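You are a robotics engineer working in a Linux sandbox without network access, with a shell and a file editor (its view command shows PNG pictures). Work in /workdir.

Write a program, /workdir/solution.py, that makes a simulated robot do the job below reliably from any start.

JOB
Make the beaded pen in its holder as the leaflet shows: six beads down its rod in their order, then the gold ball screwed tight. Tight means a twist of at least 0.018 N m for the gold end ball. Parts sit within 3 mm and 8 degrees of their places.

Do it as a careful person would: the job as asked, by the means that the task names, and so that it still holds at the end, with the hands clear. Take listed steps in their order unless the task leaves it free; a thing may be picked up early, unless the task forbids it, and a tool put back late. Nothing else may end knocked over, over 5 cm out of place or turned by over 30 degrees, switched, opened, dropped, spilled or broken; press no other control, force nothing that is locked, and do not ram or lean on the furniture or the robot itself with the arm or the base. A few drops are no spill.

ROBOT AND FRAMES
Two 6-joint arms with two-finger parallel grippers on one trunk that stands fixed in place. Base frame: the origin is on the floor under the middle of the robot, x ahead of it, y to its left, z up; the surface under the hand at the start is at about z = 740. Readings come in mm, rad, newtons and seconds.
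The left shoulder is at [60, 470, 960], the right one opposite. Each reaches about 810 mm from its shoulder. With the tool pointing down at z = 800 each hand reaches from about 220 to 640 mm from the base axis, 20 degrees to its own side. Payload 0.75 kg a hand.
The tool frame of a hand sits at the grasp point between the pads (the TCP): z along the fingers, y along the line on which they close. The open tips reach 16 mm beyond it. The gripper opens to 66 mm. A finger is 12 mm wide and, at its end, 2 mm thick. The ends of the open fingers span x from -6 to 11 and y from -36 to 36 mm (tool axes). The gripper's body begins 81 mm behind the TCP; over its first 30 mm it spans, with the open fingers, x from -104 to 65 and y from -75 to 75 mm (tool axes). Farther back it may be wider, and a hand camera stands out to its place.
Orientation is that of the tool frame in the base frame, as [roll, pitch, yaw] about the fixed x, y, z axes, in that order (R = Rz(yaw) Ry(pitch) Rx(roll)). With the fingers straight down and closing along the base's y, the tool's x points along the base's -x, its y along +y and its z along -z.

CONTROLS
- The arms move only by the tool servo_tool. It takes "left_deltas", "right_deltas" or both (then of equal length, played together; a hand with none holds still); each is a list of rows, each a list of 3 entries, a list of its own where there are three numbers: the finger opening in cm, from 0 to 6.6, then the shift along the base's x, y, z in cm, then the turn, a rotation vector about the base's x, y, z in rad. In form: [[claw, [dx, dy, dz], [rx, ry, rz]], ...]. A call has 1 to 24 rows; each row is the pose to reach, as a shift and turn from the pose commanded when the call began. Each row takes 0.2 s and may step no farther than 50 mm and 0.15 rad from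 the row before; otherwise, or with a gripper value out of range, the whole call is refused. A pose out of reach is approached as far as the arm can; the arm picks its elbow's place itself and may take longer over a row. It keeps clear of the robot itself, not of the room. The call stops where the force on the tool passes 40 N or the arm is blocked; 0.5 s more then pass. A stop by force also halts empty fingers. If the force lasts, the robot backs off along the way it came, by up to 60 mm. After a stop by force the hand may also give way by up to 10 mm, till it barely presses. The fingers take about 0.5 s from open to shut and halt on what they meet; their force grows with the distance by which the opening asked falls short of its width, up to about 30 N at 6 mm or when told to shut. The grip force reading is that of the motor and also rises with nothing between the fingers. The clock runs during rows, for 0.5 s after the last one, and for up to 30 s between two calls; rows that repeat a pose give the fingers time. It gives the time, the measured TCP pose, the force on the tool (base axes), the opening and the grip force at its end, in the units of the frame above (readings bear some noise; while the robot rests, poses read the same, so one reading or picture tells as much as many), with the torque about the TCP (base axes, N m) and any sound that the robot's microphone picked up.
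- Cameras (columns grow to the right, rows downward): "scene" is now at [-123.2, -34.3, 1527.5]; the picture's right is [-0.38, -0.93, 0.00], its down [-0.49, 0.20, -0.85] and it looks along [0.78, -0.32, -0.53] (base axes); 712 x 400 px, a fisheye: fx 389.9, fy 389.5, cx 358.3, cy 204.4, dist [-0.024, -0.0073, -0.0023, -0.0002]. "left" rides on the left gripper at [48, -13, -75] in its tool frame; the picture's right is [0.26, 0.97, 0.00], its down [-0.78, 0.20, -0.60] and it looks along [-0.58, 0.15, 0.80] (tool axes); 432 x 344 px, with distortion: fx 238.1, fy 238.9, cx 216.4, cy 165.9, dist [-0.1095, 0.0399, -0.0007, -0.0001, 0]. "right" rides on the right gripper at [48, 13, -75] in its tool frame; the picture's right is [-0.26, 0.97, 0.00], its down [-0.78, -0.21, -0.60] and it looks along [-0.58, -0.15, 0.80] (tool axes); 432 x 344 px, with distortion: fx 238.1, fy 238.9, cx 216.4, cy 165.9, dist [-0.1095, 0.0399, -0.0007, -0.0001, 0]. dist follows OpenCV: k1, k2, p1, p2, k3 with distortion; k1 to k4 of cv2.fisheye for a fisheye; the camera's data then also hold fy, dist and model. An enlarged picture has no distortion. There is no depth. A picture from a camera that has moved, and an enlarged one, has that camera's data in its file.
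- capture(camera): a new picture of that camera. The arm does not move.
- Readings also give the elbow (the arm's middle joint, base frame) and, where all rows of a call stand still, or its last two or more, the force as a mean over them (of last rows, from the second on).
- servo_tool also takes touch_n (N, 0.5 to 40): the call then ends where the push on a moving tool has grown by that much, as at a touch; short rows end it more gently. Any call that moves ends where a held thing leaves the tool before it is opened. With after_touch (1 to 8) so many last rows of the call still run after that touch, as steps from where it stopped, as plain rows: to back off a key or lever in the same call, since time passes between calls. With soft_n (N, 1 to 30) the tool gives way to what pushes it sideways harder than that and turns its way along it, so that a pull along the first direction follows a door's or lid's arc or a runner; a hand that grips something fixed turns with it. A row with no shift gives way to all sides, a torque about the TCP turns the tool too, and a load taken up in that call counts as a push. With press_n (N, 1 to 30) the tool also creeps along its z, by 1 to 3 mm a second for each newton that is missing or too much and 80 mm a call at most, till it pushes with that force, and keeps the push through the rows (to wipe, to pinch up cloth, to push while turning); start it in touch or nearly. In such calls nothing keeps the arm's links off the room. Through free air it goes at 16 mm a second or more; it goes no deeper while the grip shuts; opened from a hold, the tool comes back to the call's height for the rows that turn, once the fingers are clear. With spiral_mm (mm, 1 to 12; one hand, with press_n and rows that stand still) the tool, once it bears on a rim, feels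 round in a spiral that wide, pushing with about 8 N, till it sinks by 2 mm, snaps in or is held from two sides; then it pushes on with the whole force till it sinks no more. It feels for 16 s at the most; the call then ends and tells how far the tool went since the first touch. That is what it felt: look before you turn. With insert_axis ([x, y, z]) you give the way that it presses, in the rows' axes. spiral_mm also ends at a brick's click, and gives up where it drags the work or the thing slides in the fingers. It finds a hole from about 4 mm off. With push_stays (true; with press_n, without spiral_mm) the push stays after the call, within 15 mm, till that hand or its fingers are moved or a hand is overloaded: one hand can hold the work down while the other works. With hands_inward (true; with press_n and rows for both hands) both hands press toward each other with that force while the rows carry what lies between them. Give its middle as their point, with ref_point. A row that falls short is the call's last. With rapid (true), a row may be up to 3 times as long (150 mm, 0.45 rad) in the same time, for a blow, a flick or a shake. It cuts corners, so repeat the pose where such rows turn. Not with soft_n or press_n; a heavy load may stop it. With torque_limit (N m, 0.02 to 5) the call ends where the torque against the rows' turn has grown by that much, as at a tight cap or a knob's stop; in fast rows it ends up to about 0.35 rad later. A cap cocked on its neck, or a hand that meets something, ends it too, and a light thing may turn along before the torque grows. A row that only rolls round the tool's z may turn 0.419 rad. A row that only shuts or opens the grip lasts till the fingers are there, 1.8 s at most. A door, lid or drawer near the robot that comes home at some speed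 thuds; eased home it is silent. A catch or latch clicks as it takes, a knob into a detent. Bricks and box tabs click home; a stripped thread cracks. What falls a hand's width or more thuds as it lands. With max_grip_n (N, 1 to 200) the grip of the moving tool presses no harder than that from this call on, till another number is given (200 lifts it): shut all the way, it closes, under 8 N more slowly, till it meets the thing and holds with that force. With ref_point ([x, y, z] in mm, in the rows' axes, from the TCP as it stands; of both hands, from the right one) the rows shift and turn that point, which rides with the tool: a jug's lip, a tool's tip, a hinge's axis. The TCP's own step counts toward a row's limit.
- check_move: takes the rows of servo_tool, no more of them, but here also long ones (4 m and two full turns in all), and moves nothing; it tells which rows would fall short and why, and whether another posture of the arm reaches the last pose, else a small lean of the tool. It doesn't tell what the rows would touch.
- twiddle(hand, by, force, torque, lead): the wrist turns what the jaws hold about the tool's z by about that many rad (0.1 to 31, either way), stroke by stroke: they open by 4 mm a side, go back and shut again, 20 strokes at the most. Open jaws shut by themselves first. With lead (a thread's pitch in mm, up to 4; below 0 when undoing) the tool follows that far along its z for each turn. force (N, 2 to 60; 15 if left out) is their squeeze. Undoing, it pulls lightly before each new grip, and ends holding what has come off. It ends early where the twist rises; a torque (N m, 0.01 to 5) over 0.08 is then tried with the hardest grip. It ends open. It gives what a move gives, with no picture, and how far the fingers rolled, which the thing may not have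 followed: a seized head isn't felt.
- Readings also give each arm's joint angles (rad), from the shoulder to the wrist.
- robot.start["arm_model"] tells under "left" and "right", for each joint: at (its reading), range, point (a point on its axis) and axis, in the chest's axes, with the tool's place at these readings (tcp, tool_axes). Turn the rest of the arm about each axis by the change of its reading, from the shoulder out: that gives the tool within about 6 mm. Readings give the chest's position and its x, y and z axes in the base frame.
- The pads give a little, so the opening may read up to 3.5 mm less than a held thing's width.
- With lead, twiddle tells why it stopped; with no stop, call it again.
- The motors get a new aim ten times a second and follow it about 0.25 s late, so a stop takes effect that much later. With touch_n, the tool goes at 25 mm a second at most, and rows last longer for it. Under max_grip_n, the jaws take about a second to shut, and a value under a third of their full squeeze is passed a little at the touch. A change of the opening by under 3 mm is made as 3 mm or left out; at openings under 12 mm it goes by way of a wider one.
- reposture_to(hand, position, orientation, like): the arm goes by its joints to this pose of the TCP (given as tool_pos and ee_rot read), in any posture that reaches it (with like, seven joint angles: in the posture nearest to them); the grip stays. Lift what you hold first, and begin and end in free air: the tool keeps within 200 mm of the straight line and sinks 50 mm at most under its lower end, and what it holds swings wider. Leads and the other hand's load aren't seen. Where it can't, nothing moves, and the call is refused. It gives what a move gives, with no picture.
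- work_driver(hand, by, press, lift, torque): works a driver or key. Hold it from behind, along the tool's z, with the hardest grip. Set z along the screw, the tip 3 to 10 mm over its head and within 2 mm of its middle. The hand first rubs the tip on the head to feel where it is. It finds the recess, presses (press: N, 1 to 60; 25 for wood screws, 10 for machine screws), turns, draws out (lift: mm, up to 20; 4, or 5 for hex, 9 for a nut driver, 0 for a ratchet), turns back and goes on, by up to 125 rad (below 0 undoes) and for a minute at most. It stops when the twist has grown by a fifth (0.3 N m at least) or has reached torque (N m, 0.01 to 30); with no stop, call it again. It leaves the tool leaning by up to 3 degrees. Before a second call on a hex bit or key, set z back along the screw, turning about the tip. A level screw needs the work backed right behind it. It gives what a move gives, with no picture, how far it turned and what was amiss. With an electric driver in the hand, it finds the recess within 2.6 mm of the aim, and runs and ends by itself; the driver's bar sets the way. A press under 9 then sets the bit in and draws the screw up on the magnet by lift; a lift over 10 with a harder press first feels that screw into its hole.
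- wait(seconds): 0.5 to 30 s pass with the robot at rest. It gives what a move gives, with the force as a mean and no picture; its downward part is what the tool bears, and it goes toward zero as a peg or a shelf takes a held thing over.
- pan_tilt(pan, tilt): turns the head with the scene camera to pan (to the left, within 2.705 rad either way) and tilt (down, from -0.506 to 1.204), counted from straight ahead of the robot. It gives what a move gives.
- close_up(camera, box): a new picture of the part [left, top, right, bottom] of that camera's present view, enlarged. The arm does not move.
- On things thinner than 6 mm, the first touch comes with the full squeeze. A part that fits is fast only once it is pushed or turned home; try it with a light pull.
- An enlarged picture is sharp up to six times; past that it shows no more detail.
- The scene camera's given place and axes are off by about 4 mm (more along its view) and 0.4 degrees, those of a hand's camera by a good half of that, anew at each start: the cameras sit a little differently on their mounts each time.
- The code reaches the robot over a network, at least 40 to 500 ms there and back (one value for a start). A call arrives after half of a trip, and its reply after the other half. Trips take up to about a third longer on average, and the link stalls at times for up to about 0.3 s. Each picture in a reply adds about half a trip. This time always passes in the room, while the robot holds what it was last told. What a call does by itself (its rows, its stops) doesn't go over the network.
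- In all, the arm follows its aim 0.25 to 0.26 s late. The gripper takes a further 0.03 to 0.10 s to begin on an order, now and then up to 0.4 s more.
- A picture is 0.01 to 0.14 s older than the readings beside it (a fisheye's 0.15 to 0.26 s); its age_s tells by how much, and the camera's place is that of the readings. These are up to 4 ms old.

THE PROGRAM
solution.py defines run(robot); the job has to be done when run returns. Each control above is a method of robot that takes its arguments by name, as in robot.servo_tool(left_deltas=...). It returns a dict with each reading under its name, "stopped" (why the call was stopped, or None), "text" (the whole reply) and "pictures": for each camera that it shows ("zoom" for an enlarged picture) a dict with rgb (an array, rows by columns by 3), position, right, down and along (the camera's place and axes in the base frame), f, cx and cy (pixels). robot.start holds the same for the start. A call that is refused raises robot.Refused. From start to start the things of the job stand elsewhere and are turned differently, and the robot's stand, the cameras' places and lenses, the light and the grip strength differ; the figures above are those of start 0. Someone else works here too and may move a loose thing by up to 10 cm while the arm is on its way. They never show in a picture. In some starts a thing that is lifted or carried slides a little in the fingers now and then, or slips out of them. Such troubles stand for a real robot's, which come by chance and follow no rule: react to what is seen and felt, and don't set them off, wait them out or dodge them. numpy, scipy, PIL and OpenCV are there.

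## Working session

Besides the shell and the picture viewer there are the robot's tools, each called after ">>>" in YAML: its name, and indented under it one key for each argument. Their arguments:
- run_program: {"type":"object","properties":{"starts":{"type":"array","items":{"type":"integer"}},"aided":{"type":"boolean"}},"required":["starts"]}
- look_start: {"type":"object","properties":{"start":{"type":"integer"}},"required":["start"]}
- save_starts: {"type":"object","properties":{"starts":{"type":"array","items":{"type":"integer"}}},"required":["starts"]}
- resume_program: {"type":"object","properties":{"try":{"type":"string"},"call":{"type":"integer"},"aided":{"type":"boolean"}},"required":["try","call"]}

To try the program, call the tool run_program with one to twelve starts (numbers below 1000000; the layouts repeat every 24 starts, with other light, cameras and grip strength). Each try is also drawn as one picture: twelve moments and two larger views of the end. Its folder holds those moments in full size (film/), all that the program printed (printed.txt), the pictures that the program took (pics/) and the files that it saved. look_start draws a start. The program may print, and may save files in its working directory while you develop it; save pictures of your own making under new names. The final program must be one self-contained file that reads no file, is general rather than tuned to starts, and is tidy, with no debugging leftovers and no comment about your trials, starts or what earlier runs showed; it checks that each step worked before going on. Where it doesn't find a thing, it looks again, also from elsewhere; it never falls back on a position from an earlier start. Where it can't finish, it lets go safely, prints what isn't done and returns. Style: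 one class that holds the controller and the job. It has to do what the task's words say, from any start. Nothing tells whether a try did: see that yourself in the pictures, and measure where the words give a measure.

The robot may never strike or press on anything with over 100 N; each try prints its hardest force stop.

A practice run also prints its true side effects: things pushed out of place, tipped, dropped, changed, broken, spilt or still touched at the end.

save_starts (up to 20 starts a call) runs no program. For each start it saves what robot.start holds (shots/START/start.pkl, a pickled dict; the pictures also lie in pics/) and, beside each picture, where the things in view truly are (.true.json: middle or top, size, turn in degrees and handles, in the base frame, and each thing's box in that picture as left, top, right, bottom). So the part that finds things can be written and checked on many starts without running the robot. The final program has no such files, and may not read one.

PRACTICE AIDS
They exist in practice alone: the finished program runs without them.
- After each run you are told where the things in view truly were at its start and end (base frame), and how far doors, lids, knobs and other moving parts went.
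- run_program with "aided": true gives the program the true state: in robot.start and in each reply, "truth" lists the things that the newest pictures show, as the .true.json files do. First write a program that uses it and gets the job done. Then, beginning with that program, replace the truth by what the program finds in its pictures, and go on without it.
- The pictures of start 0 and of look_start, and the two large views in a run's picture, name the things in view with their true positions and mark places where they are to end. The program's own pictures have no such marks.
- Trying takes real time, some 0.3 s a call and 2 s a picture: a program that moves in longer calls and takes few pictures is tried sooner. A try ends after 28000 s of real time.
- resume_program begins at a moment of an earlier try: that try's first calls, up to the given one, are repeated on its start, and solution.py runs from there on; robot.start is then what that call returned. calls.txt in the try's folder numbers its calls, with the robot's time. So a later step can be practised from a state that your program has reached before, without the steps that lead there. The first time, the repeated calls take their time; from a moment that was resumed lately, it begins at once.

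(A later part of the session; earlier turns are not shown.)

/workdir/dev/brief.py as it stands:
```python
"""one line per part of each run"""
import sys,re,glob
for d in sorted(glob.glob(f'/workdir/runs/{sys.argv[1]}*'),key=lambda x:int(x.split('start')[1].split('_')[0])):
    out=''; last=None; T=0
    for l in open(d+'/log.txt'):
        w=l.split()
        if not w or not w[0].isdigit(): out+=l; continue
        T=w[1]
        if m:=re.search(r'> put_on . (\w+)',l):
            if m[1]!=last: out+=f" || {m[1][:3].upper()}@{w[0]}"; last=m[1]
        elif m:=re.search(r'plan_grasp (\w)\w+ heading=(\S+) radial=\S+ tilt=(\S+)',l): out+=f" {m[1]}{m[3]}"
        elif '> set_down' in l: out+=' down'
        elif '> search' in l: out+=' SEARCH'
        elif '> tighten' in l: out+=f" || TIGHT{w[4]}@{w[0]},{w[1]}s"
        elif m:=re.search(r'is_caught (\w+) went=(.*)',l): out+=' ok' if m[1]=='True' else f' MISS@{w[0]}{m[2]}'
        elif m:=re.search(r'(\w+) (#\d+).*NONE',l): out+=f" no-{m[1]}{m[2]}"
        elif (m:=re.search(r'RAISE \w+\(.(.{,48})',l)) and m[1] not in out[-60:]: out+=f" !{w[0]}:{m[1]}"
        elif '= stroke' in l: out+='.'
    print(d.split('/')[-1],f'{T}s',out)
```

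>>> run_program:
  starts: [1,2,4,6,8,9,10,11]
  aided: true

```text
start 1: the program ran to its end; ended at 298 s after 153 calls; force stops 0; side effects: pen bead white on the floor; picture: runs/027_start1/film.png
truly, at the start (base frame, mm): white round bead middle [328.0, -77.0, 749.0], turned 128.0 degrees; black flat bead middle [453.0, 11.0, 763.0], turned -79.0 degrees; pink ribbed bead middle [618.0, 179.0, 751.0], turned -121.0 degrees; yellow flat bead middle [393.0, 27.0, 763.0], turned -79.0 degrees; purple round bead middle [417.0, 261.0, 748.0], turned 157.0 degrees; gold end ball middle [456.0, 342.0, 748.0], turned 30.0 degrees; red round bead middle [413.0, -79.0, 766.0], turned -79.0 degrees; green ribbed bead middle [463.0, -42.0, 769.0], turned -79.0 degrees; bead board middle [430.0, -21.0, 752.0], turned -79.0 degrees; blue faceted bead middle [553.0, 372.0, 765.0], turned -90.0 degrees; bead board middle [525.0, 345.0, 752.0], turned -90.0 degrees; brown supply box middle [610.0, -340.0, 767.0], turned -94.0 degrees
truly, at the end (base frame, mm): white round bead middle [-736.0, 240.0, 9.0], turned -7.0 degrees; black flat bead middle [453.0, 11.0, 763.0], turned -79.0 degrees; pink ribbed bead middle [618.0, 179.0, 751.0], turned -121.0 degrees; yellow flat bead middle [393.0, 27.0, 763.0], turned -79.0 degrees; purple round bead middle [417.0, 261.0, 748.0], turned 157.0 degrees; gold end ball middle [456.0, 342.0, 748.0], turned 30.0 degrees; bead board middle [430.0, -21.0, 752.0], turned -79.0 degrees; pink pen blank middle [525.0, 160.0, 829.0], turned -90.0 degrees; bead board middle [525.0, 345.0, 752.0], turned -90.0 degrees; blue faceted bead middle [553.0, 372.0, 765.0], turned -90.0 degrees
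Setback: the right arm stopped short: None
Setback: the right arm stopped short: None
Setback: the right arm stopped short: None
Setback: the right arm stopped short: None
Setback: the white round bead isn't where it seemed to be
Setback: the right arm stopped short: None
Setback: the right arm stopped short: None
Setback: the right arm stopped short: None
Setback: the right arm stopped short: None
Setback: the right arm stopped short: None
Setback: the right arm stopped short: None
Setback: the right arm stopped short: None
Setback: the white round bead isn't where it seemed to be
Setback: the right arm stopped short: None
Setback: the right arm stopped short: None
Setback: the right arm stopped short: None
Setback: the white round bead isn't where it seemed to be
Setback: the right arm stopped short: None
Setback: the right arm stopped short: None
Setback: the right arm stopped short: None
Setback: the white round bead isn't where it seemed to be
Setback: the right arm stopped short: None
Setback: the right arm stopped short: None
Setback: the right arm stopped short: None
Not done (the white round bead isn't where it seemed to be): the white round bead isn't on the rod; the teal faceted bead isn't on the rod; the black flat bead isn't on the rod; the pink ribbed bead isn't on the rod; the yellow flat bead isn't on the rod; the purple round bead isn't on the rod; the gold end ball isn't on the rod; the ball isn't screwed tight
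calls 153 t 298 cpu 49

start 2: the program ran to its end; ended at 522 s after 333 calls; force stops 0; side effects: none; picture: runs/027_start2/film.png
truly, at the start (base frame, mm): white round bead middle [574.0, 86.0, 748.0], turned -33.0 degrees; teal faceted bead middle [415.0, 234.0, 747.0], turned 158.0 degrees; black flat bead middle [533.0, -154.0, 763.0], turned -64.0 degrees; pink ribbed bead middle [651.0, 104.0, 751.0], turned 24.0 degrees; yellow flat bead middle [470.0, -155.0, 763.0], turned -64.0 degrees; gold end ball middle [412.0, 198.0, 748.0], turned -9.0 degrees; pink pen blank middle [525.0, 10.0, 829.0], turned -90.0 degrees; bead board middle [520.0, -191.0, 752.0], turned -64.0 degrees; red round bead middle [519.0, -252.0, 766.0], turned -64.0 degrees; green ribbed bead middle [557.0, -203.0, 769.0], turned -64.0 degrees; bead board middle [525.0, 195.0, 752.0], turned -90.0 degrees; blue faceted bead middle [553.0, 222.0, 765.0], turned -90.0 degrees
truly, at the end (base frame, mm): white round bead middle [525.0, 9.0, 825.0], turned -23.0 degrees; teal faceted bead middle [525.0, 9.0, 841.0], turned -9.0 degrees; black flat bead middle [525.0, 9.0, 853.0], turned 23.0 degrees; pink ribbed bead middle [525.0, 8.0, 869.0], turned 13.0 degrees; yellow flat bead middle [524.0, 9.0, 885.0], turned 47.0 degrees; gold end ball middle [412.0, 198.0, 748.0], turned -9.0 degrees; brown supply box middle [610.0, -490.0, 767.0], turned -94.0 degrees; red round bead middle [517.0, -255.0, 766.0], turned -61.0 degrees; green ribbed bead middle [552.0, -205.0, 769.0], turned -61.0 degrees; white supply box middle [600.0, 510.0, 767.0], turned -87.0 degrees; bead board middle [514.0, -195.0, 752.0], turned -61.0 degrees; blue faceted bead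 middle [553.0, 222.0, 765.0], turned -90.0 degrees
Setback: the part has turned in the fingers
Setback: the left arm stopped short: None
Setback: the left arm stopped short: None
Setback: the left arm stopped short: None
Setback: a pose is out of reach
Setback: the left arm stopped short: None
Setback: the left arm stopped short: None
Setback: the left arm stopped short: None
Setback: a pose is out of reach
Setback: the left arm stopped short: None
Setback: the left arm stopped short: None
Setback: the left arm stopped short: None
Setback: a pose is out of reach
Setback: the left arm stopped short: None
Setback: the left arm stopped short: None
Setback: the left arm stopped short: None
Setback: a pose is out of reach
Setback: the left arm stopped short: None
Setback: the left arm stopped short: None
Setback: the left arm stopped short: None
Setback: a pose is out of reach
Not done (a pose is out of reach): the purple round bead isn't on the rod; the gold end ball isn't on the rod; the ball isn't screwed tight
calls 333 t 522 cpu 100

start 4: the program ran to its end; ended at 556 s after 432 calls; force stops 0; side effects: none; picture: runs/027_start4/film.png
truly, at the start (base frame, mm): white round bead middle [382.0, -209.0, 748.0], turned -68.0 degrees; black flat bead middle [561.0, -220.0, 763.0], turned -66.0 degrees; pink ribbed bead middle [538.0, -104.0, 751.0], turned -39.0 degrees; yellow flat bead middle [499.0, -218.0, 763.0], turned -66.0 degrees; purple round bead middle [538.0, 18.0, 748.0], turned -65.0 degrees; gold end ball middle [429.0, 252.0, 748.0], turned 66.0 degrees; pink pen blank middle [475.0, -40.0, 829.0], turned -90.0 degrees; bead board middle [539.0, 129.0, 752.0], turned -121.0 degrees; blue faceted bead middle [577.0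, 138.0, 765.0], turned -121.0 degrees; red round bead middle [543.0, -316.0, 766.0], turned -66.0 degrees; bead board middle [546.0, -256.0, 752.0], turned -66.0 degrees; green ribbed bead middle [583.0, -269.0, 769.0], turned -66.0 degrees
truly, at the end (base frame, mm): white round bead middle [475.0, -39.0, 825.0], turned 111.0 degrees; pink ribbed bead middle [475.0, -39.0, 869.0], turned -46.0 degrees; yellow flat bead middle [475.0, -39.0, 885.0], turned -161.0 degrees; purple round bead middle [475.0, -39.0, 898.0], turned -66.0 degrees; gold end ball middle [475.0, -39.0, 916.0], turned 62.0 degrees; white supply box middle [550.0, 460.0, 767.0], turned -87.0 degrees; brown supply box middle [560.0, -540.0, 767.0], turned -94.0 degrees; green ribbed bead middle [582.0, -268.0, 769.0], turned -65.0 degrees; bead board middle [545.0, -255.0, 752.0], turned -65.0 degrees
The pen is finished.
calls 432 t 556 cpu 96

start 6: the program ran to its end; ended at 703 s after 453 calls; force stops 0; side effects: none; picture: runs/027_start6/film.png
truly, at the start (base frame, mm): white round bead middle [578.0, -120.0, 748.0], turned 9.0 degrees; teal faceted bead middle [533.0, 12.0, 747.0], turned -83.0 degrees; black flat bead middle [507.0, -175.0, 763.0], turned -87.0 degrees; pink ribbed bead middle [369.0, -3.0, 751.0], turned 70.0 degrees; yellow flat bead middle [449.0, -151.0, 763.0], turned -87.0 degrees; purple round bead middle [392.0, -119.0, 748.0], turned -156.0 degrees; gold end ball middle [370.0, 134.0, 748.0], turned -102.0 degrees; red round bead middle [455.0, -259.0, 766.0], turned -87.0 degrees; green ribbed bead middle [509.0, -229.0, 769.0], turned -87.0 degrees; bead board middle [480.0, -203.0, 752.0], turned -87.0 degrees; pink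 pen blank middle [475.0, -40.0, 829.0], turned -90.0 degrees; bead board middle [475.0, 145.0, 752.0], turned -90.0 degrees; blue faceted bead middle [503.0, 172.0, 765.0], turned -90.0 degrees
truly, at the end (base frame, mm): teal faceted bead middle [475.0, -40.0, 841.0], turned -77.0 degrees; pink ribbed bead middle [475.0, -40.0, 869.0], turned 64.0 degrees; yellow flat bead middle [475.0, -40.0, 885.0], turned 162.0 degrees; purple round bead middle [475.0, -40.0, 898.0], turned 159.0 degrees; gold end ball middle [475.0, -40.0, 915.0], turned 172.0 degrees; white supply box middle [550.0, 460.0, 767.0], turned -87.0 degrees; brown supply box middle [560.0, -540.0, 767.0], turned -94.0 degrees; bead board middle [479.0, -204.0, 752.0], turned -87.0 degrees; blue faceted bead middle [503.0, 172.0, 765.0], turned -90.0 degrees
Setback: the right arm stopped short: stopped in row 6 (right hand): the held thing left the tool; the commanded pose is now the measured one
The pen is finished.
calls 453 t 703 cpu 91

start 8: the program ran to its end; ended at 682 s after 433 calls; force stops 0; side effects: none; picture: runs/027_start8/film.png
truly, at the start (base frame, mm): white round bead middle [385.0, 72.0, 748.0], turned 173.0 degrees; teal faceted bead middle [435.0, 216.0, 747.0], turned -169.0 degrees; pink ribbed bead middle [528.0, 132.0, 751.0], turned -123.0 degrees; yellow flat bead middle [463.0, -94.0, 763.0], turned -68.0 degrees; purple round bead middle [408.0, -13.0, 748.0], turned -71.0 degrees; gold end ball middle [396.0, 129.0, 748.0], turned 121.0 degrees; pink pen blank middle [475.0, 60.0, 829.0], turned -90.0 degrees; red round bead middle [504.0, -195.0, 766.0], turned -68.0 degrees; green ribbed bead middle [546.0, -149.0, 769.0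], turned -68.0 degrees; bead board middle [510.0, -134.0, 752.0], turned -68.0 degrees; bead board middle [492.0, 254.0, 752.0], turned -77.0 degrees; blue faceted bead middle [513.0, 287.0, 765.0], turned -77.0 degrees; brown supply box middle [560.0, -440.0, 767.0], turned -94.0 degrees
truly, at the end (base frame, mm): white round bead middle [475.0, 60.0, 825.0], turned 115.0 degrees; teal faceted bead middle [475.0, 60.0, 841.0], turned 160.0 degrees; black flat bead middle [475.0, 60.0, 854.0], turned 88.0 degrees; pink ribbed bead middle [475.0, 60.0, 869.0], turned -42.0 degrees; yellow flat bead middle [475.0, 60.0, 885.0], turned 98.0 degrees; purple round bead middle [475.0, 60.0, 898.0], turned -150.0 degrees; gold end ball middle [475.0, 60.0, 914.0], turned -131.0 degrees; brown supply box middle [560.0, -440.0, 767.0], turned -94.0 degrees; blue faceted bead middle [513.0, 287.0, 765.0], turned -77.0 degrees; white supply box middle [550.0, 560.0, 767.0], turned -87.0 degrees; bead board middle [492.0, 254.0, 752.0], turned -77.0 degrees
Setback: the left arm stopped short: stopped in row 9 (left hand): the held thing left the tool; the commanded pose is now the measured one
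The pen is finished.
calls 433 t 682 cpu 96

start 9: the program ran to its end; ended at 632 s after 459 calls; force stops 1, the hardest at 40 N; side effects: none; picture: runs/027_start9/film.png
truly, at the start (base frame, mm): white round bead middle [401.0, -14.0, 748.0], turned -176.0 degrees; teal faceted bead middle [515.0, 142.0, 747.0], turned -144.0 degrees; black flat bead middle [546.0, -73.0, 763.0], turned -60.0 degrees; pink ribbed bead middle [592.0, 148.0, 751.0], turned 51.0 degrees; yellow flat bead middle [484.0, -77.0, 763.0], turned -60.0 degrees; purple round bead middle [438.0, 140.0, 748.0], turned -179.0 degrees; gold end ball middle [492.0, 350.0, 748.0], turned -139.0 degrees; blue faceted bead middle [553.0, 272.0, 765.0], turned -90.0 degrees; bead board middle [525.0, 245.0, 752.0], turned -90.0 degrees; pink pen blank middle [525.0, 60.0, 829.0], turned -90.0 degrees; red round bead middle [537.0, -171.0, 766.0], turned -60.0 degrees; bead board middle [535.0, -111.0, 752.0], turned -60.0 degrees; green ribbed bead middle [573.0, -120.0, 769.0], turned -60.0 degrees
truly, at the end (base frame, mm): white round bead middle [525.0, 60.0, 825.0], turned 168.0 degrees; teal faceted bead middle [525.0, 60.0, 841.0], turned -158.0 degrees; pink ribbed bead middle [524.0, 59.0, 869.0], turned -28.0 degrees; yellow flat bead middle [524.0, 59.0, 885.0], turned -154.0 degrees; purple round bead middle [524.0, 59.0, 898.0], turned -121.0 degrees; gold end ball middle [524.0, 59.0, 915.0], turned 120.0 degrees; blue faceted bead middle [553.0, 272.0, 765.0], turned -90.0 degrees; brown supply box middle [610.0, -440.0, 767.0], turned -94.0 degrees; white supply box middle [600.0, 560.0, 767.0], turned -87.0 degrees; bead board middle [525.0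, 245.0, 752.0], turned -90.0 degrees; red round bead middle [535.0, -171.0, 766.0], turned -60.0 degrees
Setback: the left arm stopped short: stopped in row 5 (left hand): the force on the tool passed its limit at 40 N (the readings are from after the stop); the commanded pose is now the measured one
The pen is finished.
calls 459 t 632 cpu 98

start 10: the program ran to its end; ended at 828 s after 513 calls; force stops 1, the hardest at 40 N; side effects: none; picture: runs/027_start10/film.png
truly, at the start (base frame, mm): white round bead middle [480.0, -80.0, 748.0], turned -98.0 degrees; teal faceted bead middle [565.0, 61.0, 747.0], turned 21.0 degrees; black flat bead middle [452.0, -170.0, 763.0], turned -95.0 degrees; pink ribbed bead middle [450.0, 320.0, 751.0], turned 12.0 degrees; yellow flat bead middle [399.0, -139.0, 763.0], turned -95.0 degrees; purple round bead middle [475.0, 77.0, 748.0], turned -52.0 degrees; red round bead middle [390.0, -247.0, 766.0], turned -95.0 degrees; green ribbed bead middle [448.0, -224.0, 769.0], turned -95.0 degrees; bead board middle [422.0, -195.0, 752.0], turned -95.0 degrees; pink pen blank middle [475.0, 10.0, 829.0], turned -90.0 degrees; bead board middle [475.0, 195.0, 752.0], turned -90.0 degrees; blue faceted bead middle [503.0, 222.0, 765.0], turned -90.0 degrees
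truly, at the end (base frame, mm): teal faceted bead middle [475.0, 10.0, 841.0], turned 36.0 degrees; black flat bead middle [475.0, 10.0, 854.0], turned 22.0 degrees; pink ribbed bead middle [474.0, 10.0, 869.0], turned 120.0 degrees; yellow flat bead middle [475.0, 10.0, 885.0], turned 74.0 degrees; purple round bead middle [476.0, 10.0, 898.0], turned -76.0 degrees; gold end ball middle [475.0, 10.0, 915.0], turned -106.0 degrees; brown supply box middle [560.0, -490.0, 767.0], turned -94.0 degrees; white supply box middle [550.0, 510.0, 767.0], turned -87.0 degrees; blue faceted bead middle [503.0, 222.0, 765.0], turned -90.0 degrees; bead board middle [475.0, 195.0, 752.0], turned -90.0 degrees; bead board middle [420.0, -199.0, 752.0], turned -93.0 degrees
Setback: the left arm stopped short: stopped in row 3 (left hand): the force on the tool passed its limit at 40 N (the readings are from after the stop); the commanded pose is now the measured one
The pen is finished.
calls 513 t 828 cpu 94

start 11: the program ran to its end; ended at 548 s after 375 calls; force stops 0; side effects: pen ball is still touched; picture: runs/027_start11/film.png
truly, at the start (base frame, mm): teal faceted bead middle [428.0, -32.0, 747.0], turned -82.0 degrees; black flat bead middle [411.0, -182.0, 763.0], turned -127.0 degrees; pink ribbed bead middle [576.0, 169.0, 751.0], turned 28.0 degrees; yellow flat bead middle [383.0, -127.0, 763.0], turned -127.0 degrees; purple round bead middle [379.0, 32.0, 748.0], turned 69.0 degrees; gold end ball middle [466.0, 85.0, 748.0], turned -54.0 degrees; pink pen blank middle [475.0, 10.0, 829.0], turned -90.0 degrees; bead board middle [475.0, 195.0, 752.0], turned -90.0 degrees; blue faceted bead middle [503.0, 222.0, 765.0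], turned -90.0 degrees; red round bead middle [318.0, -213.0, 766.0], turned -127.0 degrees; green ribbed bead middle [379.0, -226.0, 769.0], turned -127.0 degrees; bead board middle [373.0, -187.0, 752.0], turned -127.0 degrees
truly, at the end (base frame, mm): white round bead middle [475.0, 10.0, 825.0], turned -130.0 degrees; teal faceted bead middle [474.0, 9.0, 841.0], turned -127.0 degrees; black flat bead middle [474.0, 9.0, 853.0], turned 82.0 degrees; pink ribbed bead middle [474.0, 9.0, 869.0], turned 17.0 degrees; yellow flat bead middle [474.0, 9.0, 885.0], turned -115.0 degrees; purple round bead middle [474.0, 10.0, 898.0], turned 58.0 degrees; gold end ball middle [479.0, -408.0, 1115.0], turned -92.0 degrees; brown supply box middle [560.0, -490.0, 767.0], turned -94.0 degrees; white supply box middle [550.0, 510.0, 767.0], turned -87.0 degrees; green ribbed bead middle [379.0, -226.0, 769.0], turned -128.0 degrees; blue faceted bead middle [503.0, 222.0, 765.0], turned -90.0 degrees; red round bead middle [318.0, -213.0, 766.0], turned -128.0 degrees; bead board middle [475.0, 195.0, 752.0], turned -90.0 degrees
Setback: the left arm stopped short: stopped in row 7 (left hand): the held thing left the tool; the commanded pose is now the measured one
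Setback: the gold end ball isn't where it seemed to be
Setback: the right arm stopped short: None
Setback: the right arm stopped short: None
Setback: the right arm stopped short: None
Setback: the right arm stopped short: None
Setback: a pose is out of reach
Setback: a pose is out of reach
Setback: a pose is out of reach
Not done (a pose is out of reach): the gold end ball isn't on the rod; the ball isn't screwed tight
calls 375 t 537 cpu 112
```

```bash
cd /workdir; ls; python3 dev/brief.py 027; ls runs | tail -15
```

```text
dev
pics
runs
shots
solution.py
start0
027_start1 297.7s  || WHI@27 l27 r28 down !49:the right arm stopped short: None') down down down r37 no-recog#8 no-recog#9 !65:the white round bead isn't where it seemed to be down !68:the right arm stopped short: None') down down r22 r42 down down !99:the right arm stopped short: None') down down r22 no-recog#15 no-recog#16 !113:the white round bead isn't where it seemed to be down !116:the right arm stopped short: None') down down r22 no-recog#17 no-recog#18 !130:the white round bead isn't where it seemed to be down !133:the right arm stopped short: None') down down r22 no-recog#19 no-recog#20 !147:the white round bead isn't where it seemed to be down !149:the right arm stopped short: None') down down
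027_start2 522.1s  || WHI@34 l32 ok || TEA@78 l37 ok || BLA@119 r42 ok || PIN@158 l37 ok || YEL@195 r42 ok || PUR@236 l37 MISS@264[8.4 4.7 -9.7] !270:the part has turned in the fingers') down !272:the left arm stopped short: None') down down SEARCH !281:a pose is out of reach') down !283:the left arm stopped short: None') down down SEARCH !292:a pose is out of reach') down !294:the left arm stopped short: None') down down SEARCH !303:a pose is out of reach') down !305:the left arm stopped short: None') down down SEARCH !314:a pose is out of reach') down !316:the left arm stopped short: None') down down SEARCH !325:a pose is out of reach') down
027_start4 555.7s  || WHI@34 r32 ok || TEA@78 l37 ok || BLA@130 r22 ok || PIN@172 r27 ok || YEL@208 r32 MISS@243[4.6 4.3 -0.3] ok || PUR@268 l42 ok || GOL@307 l37 ok || TIGHTl@341,434.8s...........
027_start6 702.9s  || WHI@34 r27 ok || TEA@76 l32 ok || BLA@127 r32 ok || PIN@166 r22 ok || YEL@208 r32 ok || PUR@245 l37 ok || GOL@286 r37 ok || TIGHTr@320,479.5s............... !422:the right arm stopped short: stopped in row 6 (r || TIGHTr@427,663.2s...
027_start8 681.6s  || WHI@34 l32 ok || TEA@71 l22 ok || BLA@106 r42 ok || PIN@141 l22 ok || YEL@177 l37 ok || PUR@215 l27 ok || GOL@253 l32 ok || TIGHTl@286,430.9s.................. !403:the left arm stopped short: stopped in row 9 (le || TIGHTl@408,648.6s..
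027_start9 632.3s  || WHI@34 l27 ok || TEA@86 l32 ok || BLA@122 r42 ok || PIN@159 l27 ok || YEL@194 l37 no-rod#51 ok || PUR@237 l32 ok || GOL@277 l32 ok || TIGHTl@314,431.2s..................... !430:the left arm stopped short: stopped in row 5 (le || TIGHTl@435,603.2s..
027_start10 828.3s  || WHI@34 r32 ok || TEA@86 l32 ok || BLA@123 r32 MISS@155[6.2 4.6 -0.6] ok || PIN@179 l32 ok || YEL@221 r32 ok || PUR@256 l37 ok || GOL@291 l32 ok || TIGHTl@325,510.9s !333:the left arm stopped short: stopped in row 3 (le || TIGHTl@338,537.3s..............................
027_start11 536.9s  || WHI@34 r37 ok || TEA@74 l37 MISS@110[3.7 -1.4 0.3] ok || BLA@131 r32 ok || PIN@169 l27 ok || YEL@204 l32 ok || PUR@239 r32 ok || GOL@274 l32 !289:the left arm stopped short: stopped in row 7 (le r32 l-15 down l32 no-recog#73 no-recog#74 !336:the gold end ball isn't where it seemed to be") l27 r-0 down !360:the right arm stopped short: None') down down down SEARCH !371:a pose is out of reach') SEARCH SEARCH
023_start2
024_start0
025_start2
026_start0
026_start3
026_start5
026_start7
027_start1
027_start10
027_start11
027_start2
027_start4
027_start6
027_start8
027_start9
```

```bash
cd /workdir; cat dev/parts/1_head.py; cat dev/wrap.py
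```

```text
"""Threads six beads on the rod of a pen that stands in its holder, and screws the gold end ball on.

Lengths are in mm and angles in rad. The scene camera gives a rough map of the table. Whatever needs
precision is measured by the working hand's own camera, relative to that hand's fingers.
"""
from itertools import combinations, product
from types import SimpleNamespace as Record

import cv2
import numpy as np
from scipy.ndimage import gaussian_filter1d
from scipy.spatial.transform import Rotation

UP = np.array([0.0, 0.0, 1.0])

# The arms. Joints: waist, shoulder, elbow, forearm roll, wrist pitch, wrist roll.
SIDE = {"left": -1, "right": 1}
SHOULDER = {"left": np.array([60.0, 470.0, 960.0]), "right": np.array([60.0, -470.0, 960.0])}
UPPER_ARM, FOREARM, HAND, ELBOW_KINK = 305.85, 300.0, 199.7, 0.196
JOINT_LOW = np.array([-2.9, -1.2, 0.53, -2.6, 0.25, -2.95])
JOINT_HIGH = np.array([2.9, 1.19, 2.6, 2.6, 2.1, 2.95])
JOINT_SAG = np.array([0, 0.021, 0.011, 0, 0.002, 0])  # how far gravity draws a joint beyond its aim
JOINT_DRAG = np.array([0.004, 0.013, 0.006, 0.003, 0.003, 0.008])  # how far friction keeps it short of its aim
PARKED = np.array([0.15, -0.05, 1.45, 0.0, 1.3, 0.0])
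ROLL = np.array([0, 0, 0, 0, 0, 1.0])
GRIP_POINT = np.array([3.5, 0.0, 11.0])  # where a part's middle belongs, in the tool frame
SPIN_POINT = np.array([0.5, 0.0, 7.5])  # the same on the axis of the wrist roll, for screwing
CAMERA_POINT = {"left": np.array([48, -12.7, -75]), "right": np.array([48, 12.7, -75])}
LEAST_TILT, MOST_TILT = -0.63, 0.74  # beyond these the hand's body or its camera would meet the table
HOVER = 55
CIRCLE = np.array([(np.cos(a), np.sin(a)) for a in np.arange(90) * np.pi / 45])
CAMERA_AXES = ("right", "down", "along")

# The work.
TABLE, BOARD_TOP, PEDESTAL_TOP, PEG_TOP, HOLDER_TOP, COLLAR_TOP, ROD_TOP = 740, 752, 758, 764, 796, 817, 913
BOARD_SIZE, PLATE_SIZE = (104, 160), (62, 100)
PEGS = np.array([(28, 27), (28, -27), (-28, 54), (-28, 0), (-28, -54)], float)
ROD_RADIUS, MOUTH_RADIUS = 1.35, 3.1
STUB, SEATED, SCREWED = 14.5, 20.5, 16.5  # above the last bead's middle: the rod's end, the loose and the tight ball
TILES = np.array([(480, 260, 745), (480, -180, 745)], float)  # middles of the two views that cover the table
WOOD = Record(tint=(0.425, 0.338), shade=(0.7, 1.8))
STEEL = Record(tint=(0.342, 0.333), shade=(0.55, 0.95))
HOLDER = Record(tint=(0.433, 0.317), shade=(0.2, 0.62))


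def solid(profile, tint, shade=(0.1, 2.0), sides=32):
    """A turned part, from the (radius, height) corners of its profile, its chromaticity and its range of brightness."""
    angles = np.arange(sides) * 2 * np.pi / sides
    vertices = np.array([(r * np.cos(a), r * np.sin(a), z) for r, z in profile for a in angles])
    size = np.mean([max(r * np.cos(a) + z * np.sin(a) for r, z in profile) for a in np.linspace(0, np.pi / 2, 10)])
    radius, half = np.max(profile, 0)
    return Record(vertices=vertices, radius=radius, half=half, size=size, sides=sides, tint=tint, shade=shade)


def mirrored(*corners):
    return [(r, side * z) for r, z in corners for side in (-1, 1)]


ROUND = mirrored(*[(np.sqrt(9.5**2 - z**2), z) for z in (0.9, 2.7, 4.4, 5.9, 7.3, 8.5)])
FLAT = mirrored((9.45, 3), (6.85, 5))
FACETED = mirrored((10.5, 4.5), (6.45, 7.5))
RIBBED = mirrored((12.05, 2.4), (11.1, 5.5), (9.05, 8.5), (6.6, 10.5))
LAST_BEAD, BALL = "purple round bead", "gold end ball"
PARTS = {  # in the leaflet's order
    "white round bead": solid(ROUND, (0.335, 0.330), shade=(0.5, 3.0)),
    "teal faceted bead": solid(FACETED, (0.150, 0.421), sides=8),
    "black flat bead": solid(FLAT, (0.339, 0.327), shade=(0.0, 0.5)),
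    "pink ribbed bead": solid(RIBBED, (0.439, 0.238)),
    "yellow flat bead": solid(FLAT, (0.486, 0.406)),
    LAST_BEAD: solid(ROUND, (0.324, 0.215)),
    BALL: solid([(4.4, -8), (7.95, -4.55), (7.95, 3.45), (6.05, 6.9), (3.5, 8)], (0.445, 0.361), shade=(0.15, 3.0)),
}
SPARES = {
    "blue faceted bead": solid(FACETED, (0.205, 0.282), sides=8),
    "red round bead": solid(ROUND, (0.572, 0.206)),
    "green ribbed bead": solid(RIBBED, (0.272, 0.469)),
}


# ---------------------------------------------------------------- geometry

def unit(v):
    return np.asarray(v, float) / np.linalg.norm(v, axis=-1, keepdims=True)


def across(v, axis):
    """The share of v that is square to the axis."""
    return v - axis * (v @ axis)


def angle(a, b):
    return np.arccos(np.clip(a @ b, -1, 1))


def bearing(v):
    return np.arctan2(v[1], v[0])


def turn(axis, by):
    c, s = np.cos(by), np.sin(by)
    return np.array({"x": [[1, 0, 0], [0, c, -s], [0, s, c]], "y": [[c, 0, s], [0, 1, 0], [-s, 0, c]],
                     "z": [[c, -s, 0], [s, c, 0], [0, 0, 1]]}[axis], float)


def rotvec(R):
    return Rotation.from_matrix(R).as_rotvec()


def frame(axis, sideways=(0.3, 0.9, 0.1)):
    """Axes with z along the axis and y as near to sideways as can be."""
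    y = unit(across(np.asarray(sideways, float), axis))
    return np.c_[np.cross(y, axis), y, axis]


def swing(a, b):
    """The shortest turn that takes direction a to direction b."""
    return Rotation.from_rotvec(np.cross(a, b) / np.sinc(angle(a, b) / np.pi)).as_matrix()


def leaning(heading, tilt):
    """Tool axes with the fingers leaning toward the heading. A tilt above 0 has the camera on the low side."""
    return turn("z", heading) @ turn("y", -tilt) @ np.diag([-1.0, 1.0, -1.0])


def forward(hand, q):
    """The tool's place and axes, and the elbow's place."""
    s = SIDE[hand]
    waist = turn("z", s * q[0])
    fore = waist @ turn("y", q[1] + q[2] - np.pi / 2)
    elbow = SHOULDER[hand] + waist @ turn("y", q[1] + ELBOW_KINK) @ UP * UPPER_ARM
    R = fore @ turn("x", s * q[3]) @ turn("y", q[4]) @ turn("x", s * q[5]) @ turn("y", np.pi / 2)
    return elbow + FOREARM * fore[:, 0] + HAND * R[:, 2], R, elbow


def inverse(hand, p, R, slack=0.0):
    """Joint angles for a tool pose, or None where it lies beyond the arm's easy range widened by slack."""
    wrist = p - HAND * R[:, 2] - SHOULDER[hand]
    span = np.linalg.norm(wrist)
    if not 150 < span < UPPER_ARM + FOREARM:
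        return None
    bend = np.pi - np.arccos((UPPER_ARM**2 + FOREARM**2 - span**2) / (2 * UPPER_ARM * FOREARM))
    lift = np.arccos(wrist[2] / span) - np.arccos((UPPER_ARM**2 + span**2 - FOREARM**2) / (2 * UPPER_ARM * span))
    M = (turn("z", bearing(wrist)) @ turn("y", lift + bend - np.pi / 2)).T @ R
    twist, flex = np.arctan2(M[1, 2], -M[2, 2]), np.arccos(np.clip(M[0, 2], -1, 1))
    N = (turn("x", twist) @ turn("y", flex)).T @ M
    s = SIDE[hand]
    q = np.array([s * bearing(wrist), lift - ELBOW_KINK, bend + ELBOW_KINK, s * twist, flex,
                  s * np.arctan2(N[1, 0], -N[2, 0])])
    room = slack * np.array([0.1, 0.02, 0.2, 0.3, 0.12, 0.08])
    return q if np.all(q > JOINT_LOW - room) and np.all(q < JOINT_HIGH + room) else None


def raised(hand, q, height):
    """Joint angles that have the tool above its place at q, at that height or higher, and drawn in where it must be."""
    p, R, _ = forward(hand, q)
    if p[2] >= height:
        return q
    wrist = p + (height - p[2]) * UP - HAND * R[:, 2] - SHOULDER[hand]
    wrist[:2] *= min(1, np.sqrt(596**2 - wrist[2] ** 2) / np.linalg.norm(wrist[:2]))
    high = inverse(hand, SHOULDER[hand] + wrist + HAND * R[:, 2], R, slack=99)
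    return np.clip(np.unwrap([q, high], axis=0)[1], JOINT_LOW, JOINT_HIGH)


def finger_corners(side, opening, length):
    """Corners of the wedge that ends a finger, in the tool frame."""
    corners = []
    for back in (0, length):
        for x, z in ((8.99 + 0.2 * back, 15.7 - back), (-0.85 - 0.349 * back, min(15.25, 15.7 - back))):
            corners += [(x, side * (opening / 2 + y), z) for y in (0.098 * back - 0.12, 0.443 * back + 1.59)]
    return np.array(corners)


def finger_spheres(opening):
    """Spheres (x, y, z, radius) that fill the fingers, in the tool frame."""
    spheres = []
    for back in (1, 5, 10, 17, 26, 38, 52, 66):
        r = min(1 + 0.23 * back, 13)
        spread = max(6 + 0.28 * back - r, 0)
        spheres += [(3.5 + i * spread, side * (opening / 2 + r), 16 - back, r) for i in (-1, 0, 1) for side in (-1, 1)]
    return np.array(spheres)


def body_spheres(hand):
    """Spheres that fill the gripper's body, its cameras and the wrist, in the tool frame."""
    spheres = [(3 + x, y, -93, 17) for x in (-7, 7) for y in range(-60, 61, 20)]
    spheres += [(48, 13 * SIDE[hand], -75, 15), (30, 10 * SIDE[hand], -85, 9), (-45, 0, -125, 18)]
    spheres += [(x, y, z, 20) for x, z in ((-72, -120), (-96, -108)) for y in (-7, 7)]
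    return np.array(spheres + [(0, 0, z, 34) for z in (-122, -148, -174, -200)], float)


def placed(spheres, p, R):
    return np.c_[p + spheres[:, :3] @ R.T, spheres[:, 3]]


def block(middle, top, size=(0, 0), yaw=0.0, radius=0.0):
    """An obstacle: an upright prism over a rectangle that is widened by a radius."""
    return middle[0], middle[1], size[0] / 2, size[1] / 2, yaw, radius, top


def gap(spheres, blocks):
    """The least distance between any sphere and any obstacle."""
    x, y, half_x, half_y, yaw, radius, top = np.asarray(blocks, float).T
    dx, dy = spheres[:, :1] - x, spheres[:, 1:2] - y
    a = np.abs(dx * np.cos(yaw) + dy * np.sin(yaw)) - half_x
    b = np.abs(dy * np.cos(yaw) - dx * np.sin(yaw)) - half_y
    beside = np.hypot(np.maximum(a, 0), np.maximum(b, 0)) + np.minimum(np.maximum(a, b), 0) - radius
    above = spheres[:, 2:3] - top
    apart = np.hypot(np.maximum(beside, 0), np.maximum(above, 0)) + np.minimum(np.maximum(beside, above), 0)
    return float((apart - spheres[:, 3:]).min())


def pegs(board):
    return board.middle[:2] + PEGS @ turn("z", board.yaw)[:2, :2].T


def resting_place(spot, boards):
    """Where a part that is seen along a line of sight has its middle: on a peg, on a board or on the table."""
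    on_peg, on_board, on_table = (at_height(spot.origin, spot.sight, floor + spot.part.half)
                                  for floor in (PEDESTAL_TOP, BOARD_TOP, TABLE))
    for board in boards:
        if np.linalg.norm(pegs(board) - on_peg[:2], axis=1).min() < 9:
            return on_peg
        if np.all(np.abs((on_board - board.middle) @ turn("z", board.yaw))[:2] < np.array(BOARD_SIZE) / 2 - 2):
            return on_board
    return on_table


def stack_height(names):
    return sum(2 * PARTS[name].half for name in names)


def pointing_back(part, axis):
    """A part's axis in the tool frame. Of a bead, whose ends are alike, it is the end that points to the wrist."""
    return axis if part is PARTS[BALL] or axis[2] < 0 else -axis
"""logging wrapper (development only)"""
import sys,os,time,traceback,pickle; sys.path.insert(0,'/workdir/dev')
import numpy as np,cv2
import job
from job import *
np.set_printoptions(linewidth=200,formatter={'float':lambda x:f'{x:.1f}','int':str})
S=Record(calls=0,t=0,truth={},depth=0,n=0,m=None,f=None,pic=0,save=True)
T0=time.time(); LIMIT=75*60
def log(*a):
    if S.f is None: S.f=open('log.txt','w'); os.makedirs('dbg',exist_ok=True)
    print(f"{S.calls:4d} {S.t:6.1f} "+' '*S.depth+' '.join(str(x) for x in a),file=S.f,flush=True)
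class Proxy:
    def __init__(s,r): s.r=r; s.start=r.start; s.Refused=r.Refused; s.note(r.start)
    def note(s,rep):
        S.t=rep.get('t',S.t)
        for t in rep.get('truth') or []: S.truth[t['name']]=dict(t,call=S.calls)
        if rep.get('stopped'): log('STOPPED',rep['stopped'])
        for k in rep:
            if 'reach' in k: log('REACH',k,rep[k])
    def __getattr__(s,k):
        def call(**a):
            if time.time()-T0>LIMIT: raise TimeoutError('dev wall limit')
            rep=getattr(s.r,k)(**a); S.calls+=1; s.note(rep); return rep
        return call
def pt(u): return tuple(np.round(np.asarray(u)*2+.5).astype(int))
def big(p): return cv2.resize((255*np.clip(p['rgb']/np.percentile(p['rgb'],99.5),0,1)**.85).astype(np.uint8),None,fx=2,fy=2,interpolation=cv2.INTER_CUBIC)
def save(im,p,c,r,kind):
    s=int(2*r*p['f']/((c-p['position'])@p['along'])); im=cv2.getRectSubPix(im,(2*s,2*s),tuple(float(x) for x in project(p,c)*2))
    im=cv2.resize(im,(360,360),interpolation=cv2.INTER_AREA); S.n+=1
    name=f'{S.n:03d}_{S.calls}_{kind}'; cv2.imwrite(f'dbg/{name}.jpg',im[:,:,::-1]); return f'#{S.n}'
def keep(kind,pic,*a):
    p={k:v for k,v in pic.items() if k not in('tone','rgb','clear')}; p['png']=cv2.imencode('.png',pic['rgb'][:,:,::-1])[1]; p['clear']=cv2.imencode('.png',np.uint8(pic['clear']))[1]
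    pickle.dump((kind,p,a),open(f'dbg/{S.n:03d}.pkl','wb'))
def pname(part): return next(n for n,p in {**PARTS,**SPARES}.items() if p is part)
def tool(pic,c): return (c-pic['tool'][0])@pic['tool'][1] if 'tool' in pic else c
def fitted(kind,fn):
    def w(pic,part,centre,*a,**k):
        t0=time.process_time(); f=fn(pic,part,centre,*a,**k); im=big(pic); dt=time.process_time()-t0
        cv2.drawMarker(im,pt(project(pic,centre)),(255,0,0),0,14,1)
        if f and part is PARTS[BALL]: S.ball=f.centre
        if f:
            for u in project(pic,outline(pic,f.centre+part.vertices@f.R.T,40)[0]): cv2.circle(im,pt(u),2,(0,255,0),-1)
            ax=f.R[:,2]*np.sign(f.R[:,2]@(pic['position']-f.centre))
            for u in project(pic,mouth(part,f.centre,ax))[::2]: cv2.circle(im,pt(u),2,(0,255,0),-1)
        tag=save(im,pic,f.centre if f else centre,20 if f else 45,kind+'_'+pname(part)[:4]); keep(kind,pic,pname(part),centre,a,k)
        log(kind,tag,pname(part)[:4],f"d={f.centre-centre} tool={tool(pic,f.centre)} axis={np.degrees(np.arcsin(f.axis[:2]))*np.sign(f.axis[2])}{'+-'[int(f.axis[2]<0)]} sc={f.score:.2f} hole={f.hole:.2f} {dt:.1f}s" if f else 'NONE')
        return f
    return w
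job.track=fitted('track',job.track); job.recognise=fitted('recog',job.recognise)
_sr=job.sight_rod
def sr(pic,tip,axis,bare,span):
    s=_sr(pic,tip,axis,bare,span); im=big(pic); cv2.drawMarker(im,pt(project(pic,tip)),(255,0,0),0,14,1); c=tip
    if s:
        dist=np.linalg.norm(tip-s.origin); c=s.origin+s.sight*dist; d=np.cross(s.normal,s.sight)
        cv2.circle(im,pt(project(pic,c)),int(2*ROD_RADIUS*pic['f']/dist)+4,(0,255,0),1)
        for t in np.arange(4,s.length+1,4): cv2.circle(im,pt(project(pic,c+d*t)),2,(0,255,0),-1)
    tag=save(im,pic,c,20 if s else span+15,'rod'); keep('rod',pic,tip,axis,bare,span)
    log('rod',tag,f"merit={s.merit:.2f} d={c-tip+ROD_RADIUS*axis}" if s else 'NONE'); return s
job.sight_rod=sr
_lr=job.locate_rod
def lr(ss,tip,axis,doubt):
    r=_lr(ss,tip,axis,doubt)
    if len(ss)>1: log('locate',f"{r[0]} d={r[0]-tip} axis={np.degrees(r[1][:2])} misfit={r[2]:.1f}")
    return r
job.locate_rod=lr
_fc=job.finger_correction
def fc(*a):
    r=_fc(*a); log('fingers',r[0],np.degrees(rotvec(r[1])),f'{r[2]:.2f}'); return r
job.finger_correction=fc
def truth(name):
    t=S.truth.get(name); return f"{name[:4]}@{t['call']}:{t['centre']} t{t['tilt']} y{t['yaw']:.0f}" if t else ''
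def short(x):
    if isinstance(x,Record): return pname(x)[:4] if hasattr(x,'vertices') else getattr(x,'name','.')
    if isinstance(x,np.ndarray) and x.ndim==2: return 'R'
    return str(x) if not isinstance(x,float) else f'{x:.2f}'
def traced(name,after=None,quiet=False):
    fn=getattr(job.PenMaker,name)
    def w(self,*a,**k):
        if not quiet: log('>',name,self.arm.hand[0],*[short(x) for x in a if not callable(x)]); S.depth+=1
        try: r=fn(self,*a,**k)
        except Exception as e:
            if not quiet: log('RAISE',repr(e))
            raise
        finally: S.depth-=not quiet
        if after: log('=',name,after(self,r,*a))
        return r
    setattr(job.PenMaker,name,w)
def held(m):
    h=m.arm.held; return f"c={h.centre} lean={np.degrees(np.arctan2(-h.axis[0],-h.axis[2])):.1f} side={np.degrees(h.axis[1]):.1f} op={m.reading[m.arm.hand+'_opening']} "+truth(pname(h.part))
def force(m): return f"F={np.array(m.reading[m.arm.hand+'_ft_force'])}"
for n in 'put_on pick set_down thread tighten learn_rod search clear_hand close_in calibrate'.split(): traced(n)
traced('align',lambda m,r,*a:f"tip={r[0]} off={m.where(m.arm.held.entry)-r[0]} elbow={m.joints()[2]} {truth('pink pen blank')} {truth(pname(m.arm.held.part))}")
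traced('find_rod',lambda m,r,*a:f"{r} skew={np.degrees(rotvec(m.arm.skew))}")
traced('move',lambda m,r,g,*a:f"err={forward(m.arm.hand,m.joints())[0]-forward(m.arm.hand,g)[0]} dq={np.round((m.joints()-g)*1e3).astype(int)} {''.join('-0+'[int(w)+1] for w in m.arm.way)} sag={np.round(m.arm.sag[:5]*1e3).astype(int)} drag={np.round(m.arm.drag[:3]*1e3).astype(int)}",True)
traced('lower',lambda m,r,pt,top,*a:f"went={m.where(pt)-top}")
traced('inspect',lambda m,r,*a:held(m),True)
traced('set_fingers',lambda m,r,o:f"{o} -> {m.reading[m.arm.hand+'_opening']} M={-np.array(m.reading[m.arm.hand+'_moment'])@m.pose()[1][:,2]:.3f}",True)
traced('plan_grasp',lambda m,r,i:f"{r.hand} heading={np.degrees(bearing(-r.R[:,0])):.0f} radial={np.degrees(bearing(i.place-SHOULDER[r.hand])):.0f} tilt={np.degrees(np.arcsin(-r.R[2,0])):.0f} op={r.opening} merit={r.merit:.1f}",True)
traced('survey',lambda m,r:f"pen={m.pen.middle[:2]} boards={len(m.boards)} "+' '.join(f"{n[:4]}{i.place.round().astype(int)}{i.merit:.2f}" for n,i in m.items.items()),True)
traced('is_on',lambda m,r,n:f"{n[:4]} {r} {truth(n)}",True)
traced('twist',lambda m,r:f"{r:.3f} op={m.reading[m.arm.hand+'_opening']} {force(m)}",True)
traced('stroke',lambda m,r,by:f"by={by:.2f} extra={r:.3f} elbow={m.joints()[2]:.2f} {truth(BALL)} {truth('pink pen blank')}",True)
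traced('is_caught',lambda m,r,tip:f"{r} went={m.where(m.arm.held.entry)-tip}",True)
_lb=job.last_bead
def lb(pic,c,span):
    r=_lb(pic,c,span)
    if r is not None and S.ball is not None: log('gap',f"{np.linalg.norm(S.ball-r):.2f} {S.ball-r} {truth(BALL)}")
    return r
job.last_bead=lb; S.ball=None
def go(robot,fn=None):
    m=S.m=job.PenMaker(Proxy(robot)); t0=time.process_time()
    try: (fn or job.PenMaker.make)(m)
    except Exception:
        log(traceback.format_exc()); print(traceback.format_exc()[-600:])
    print(f"calls {S.calls} t {S.t:.0f} cpu {time.process_time()-t0:.0f}")
```

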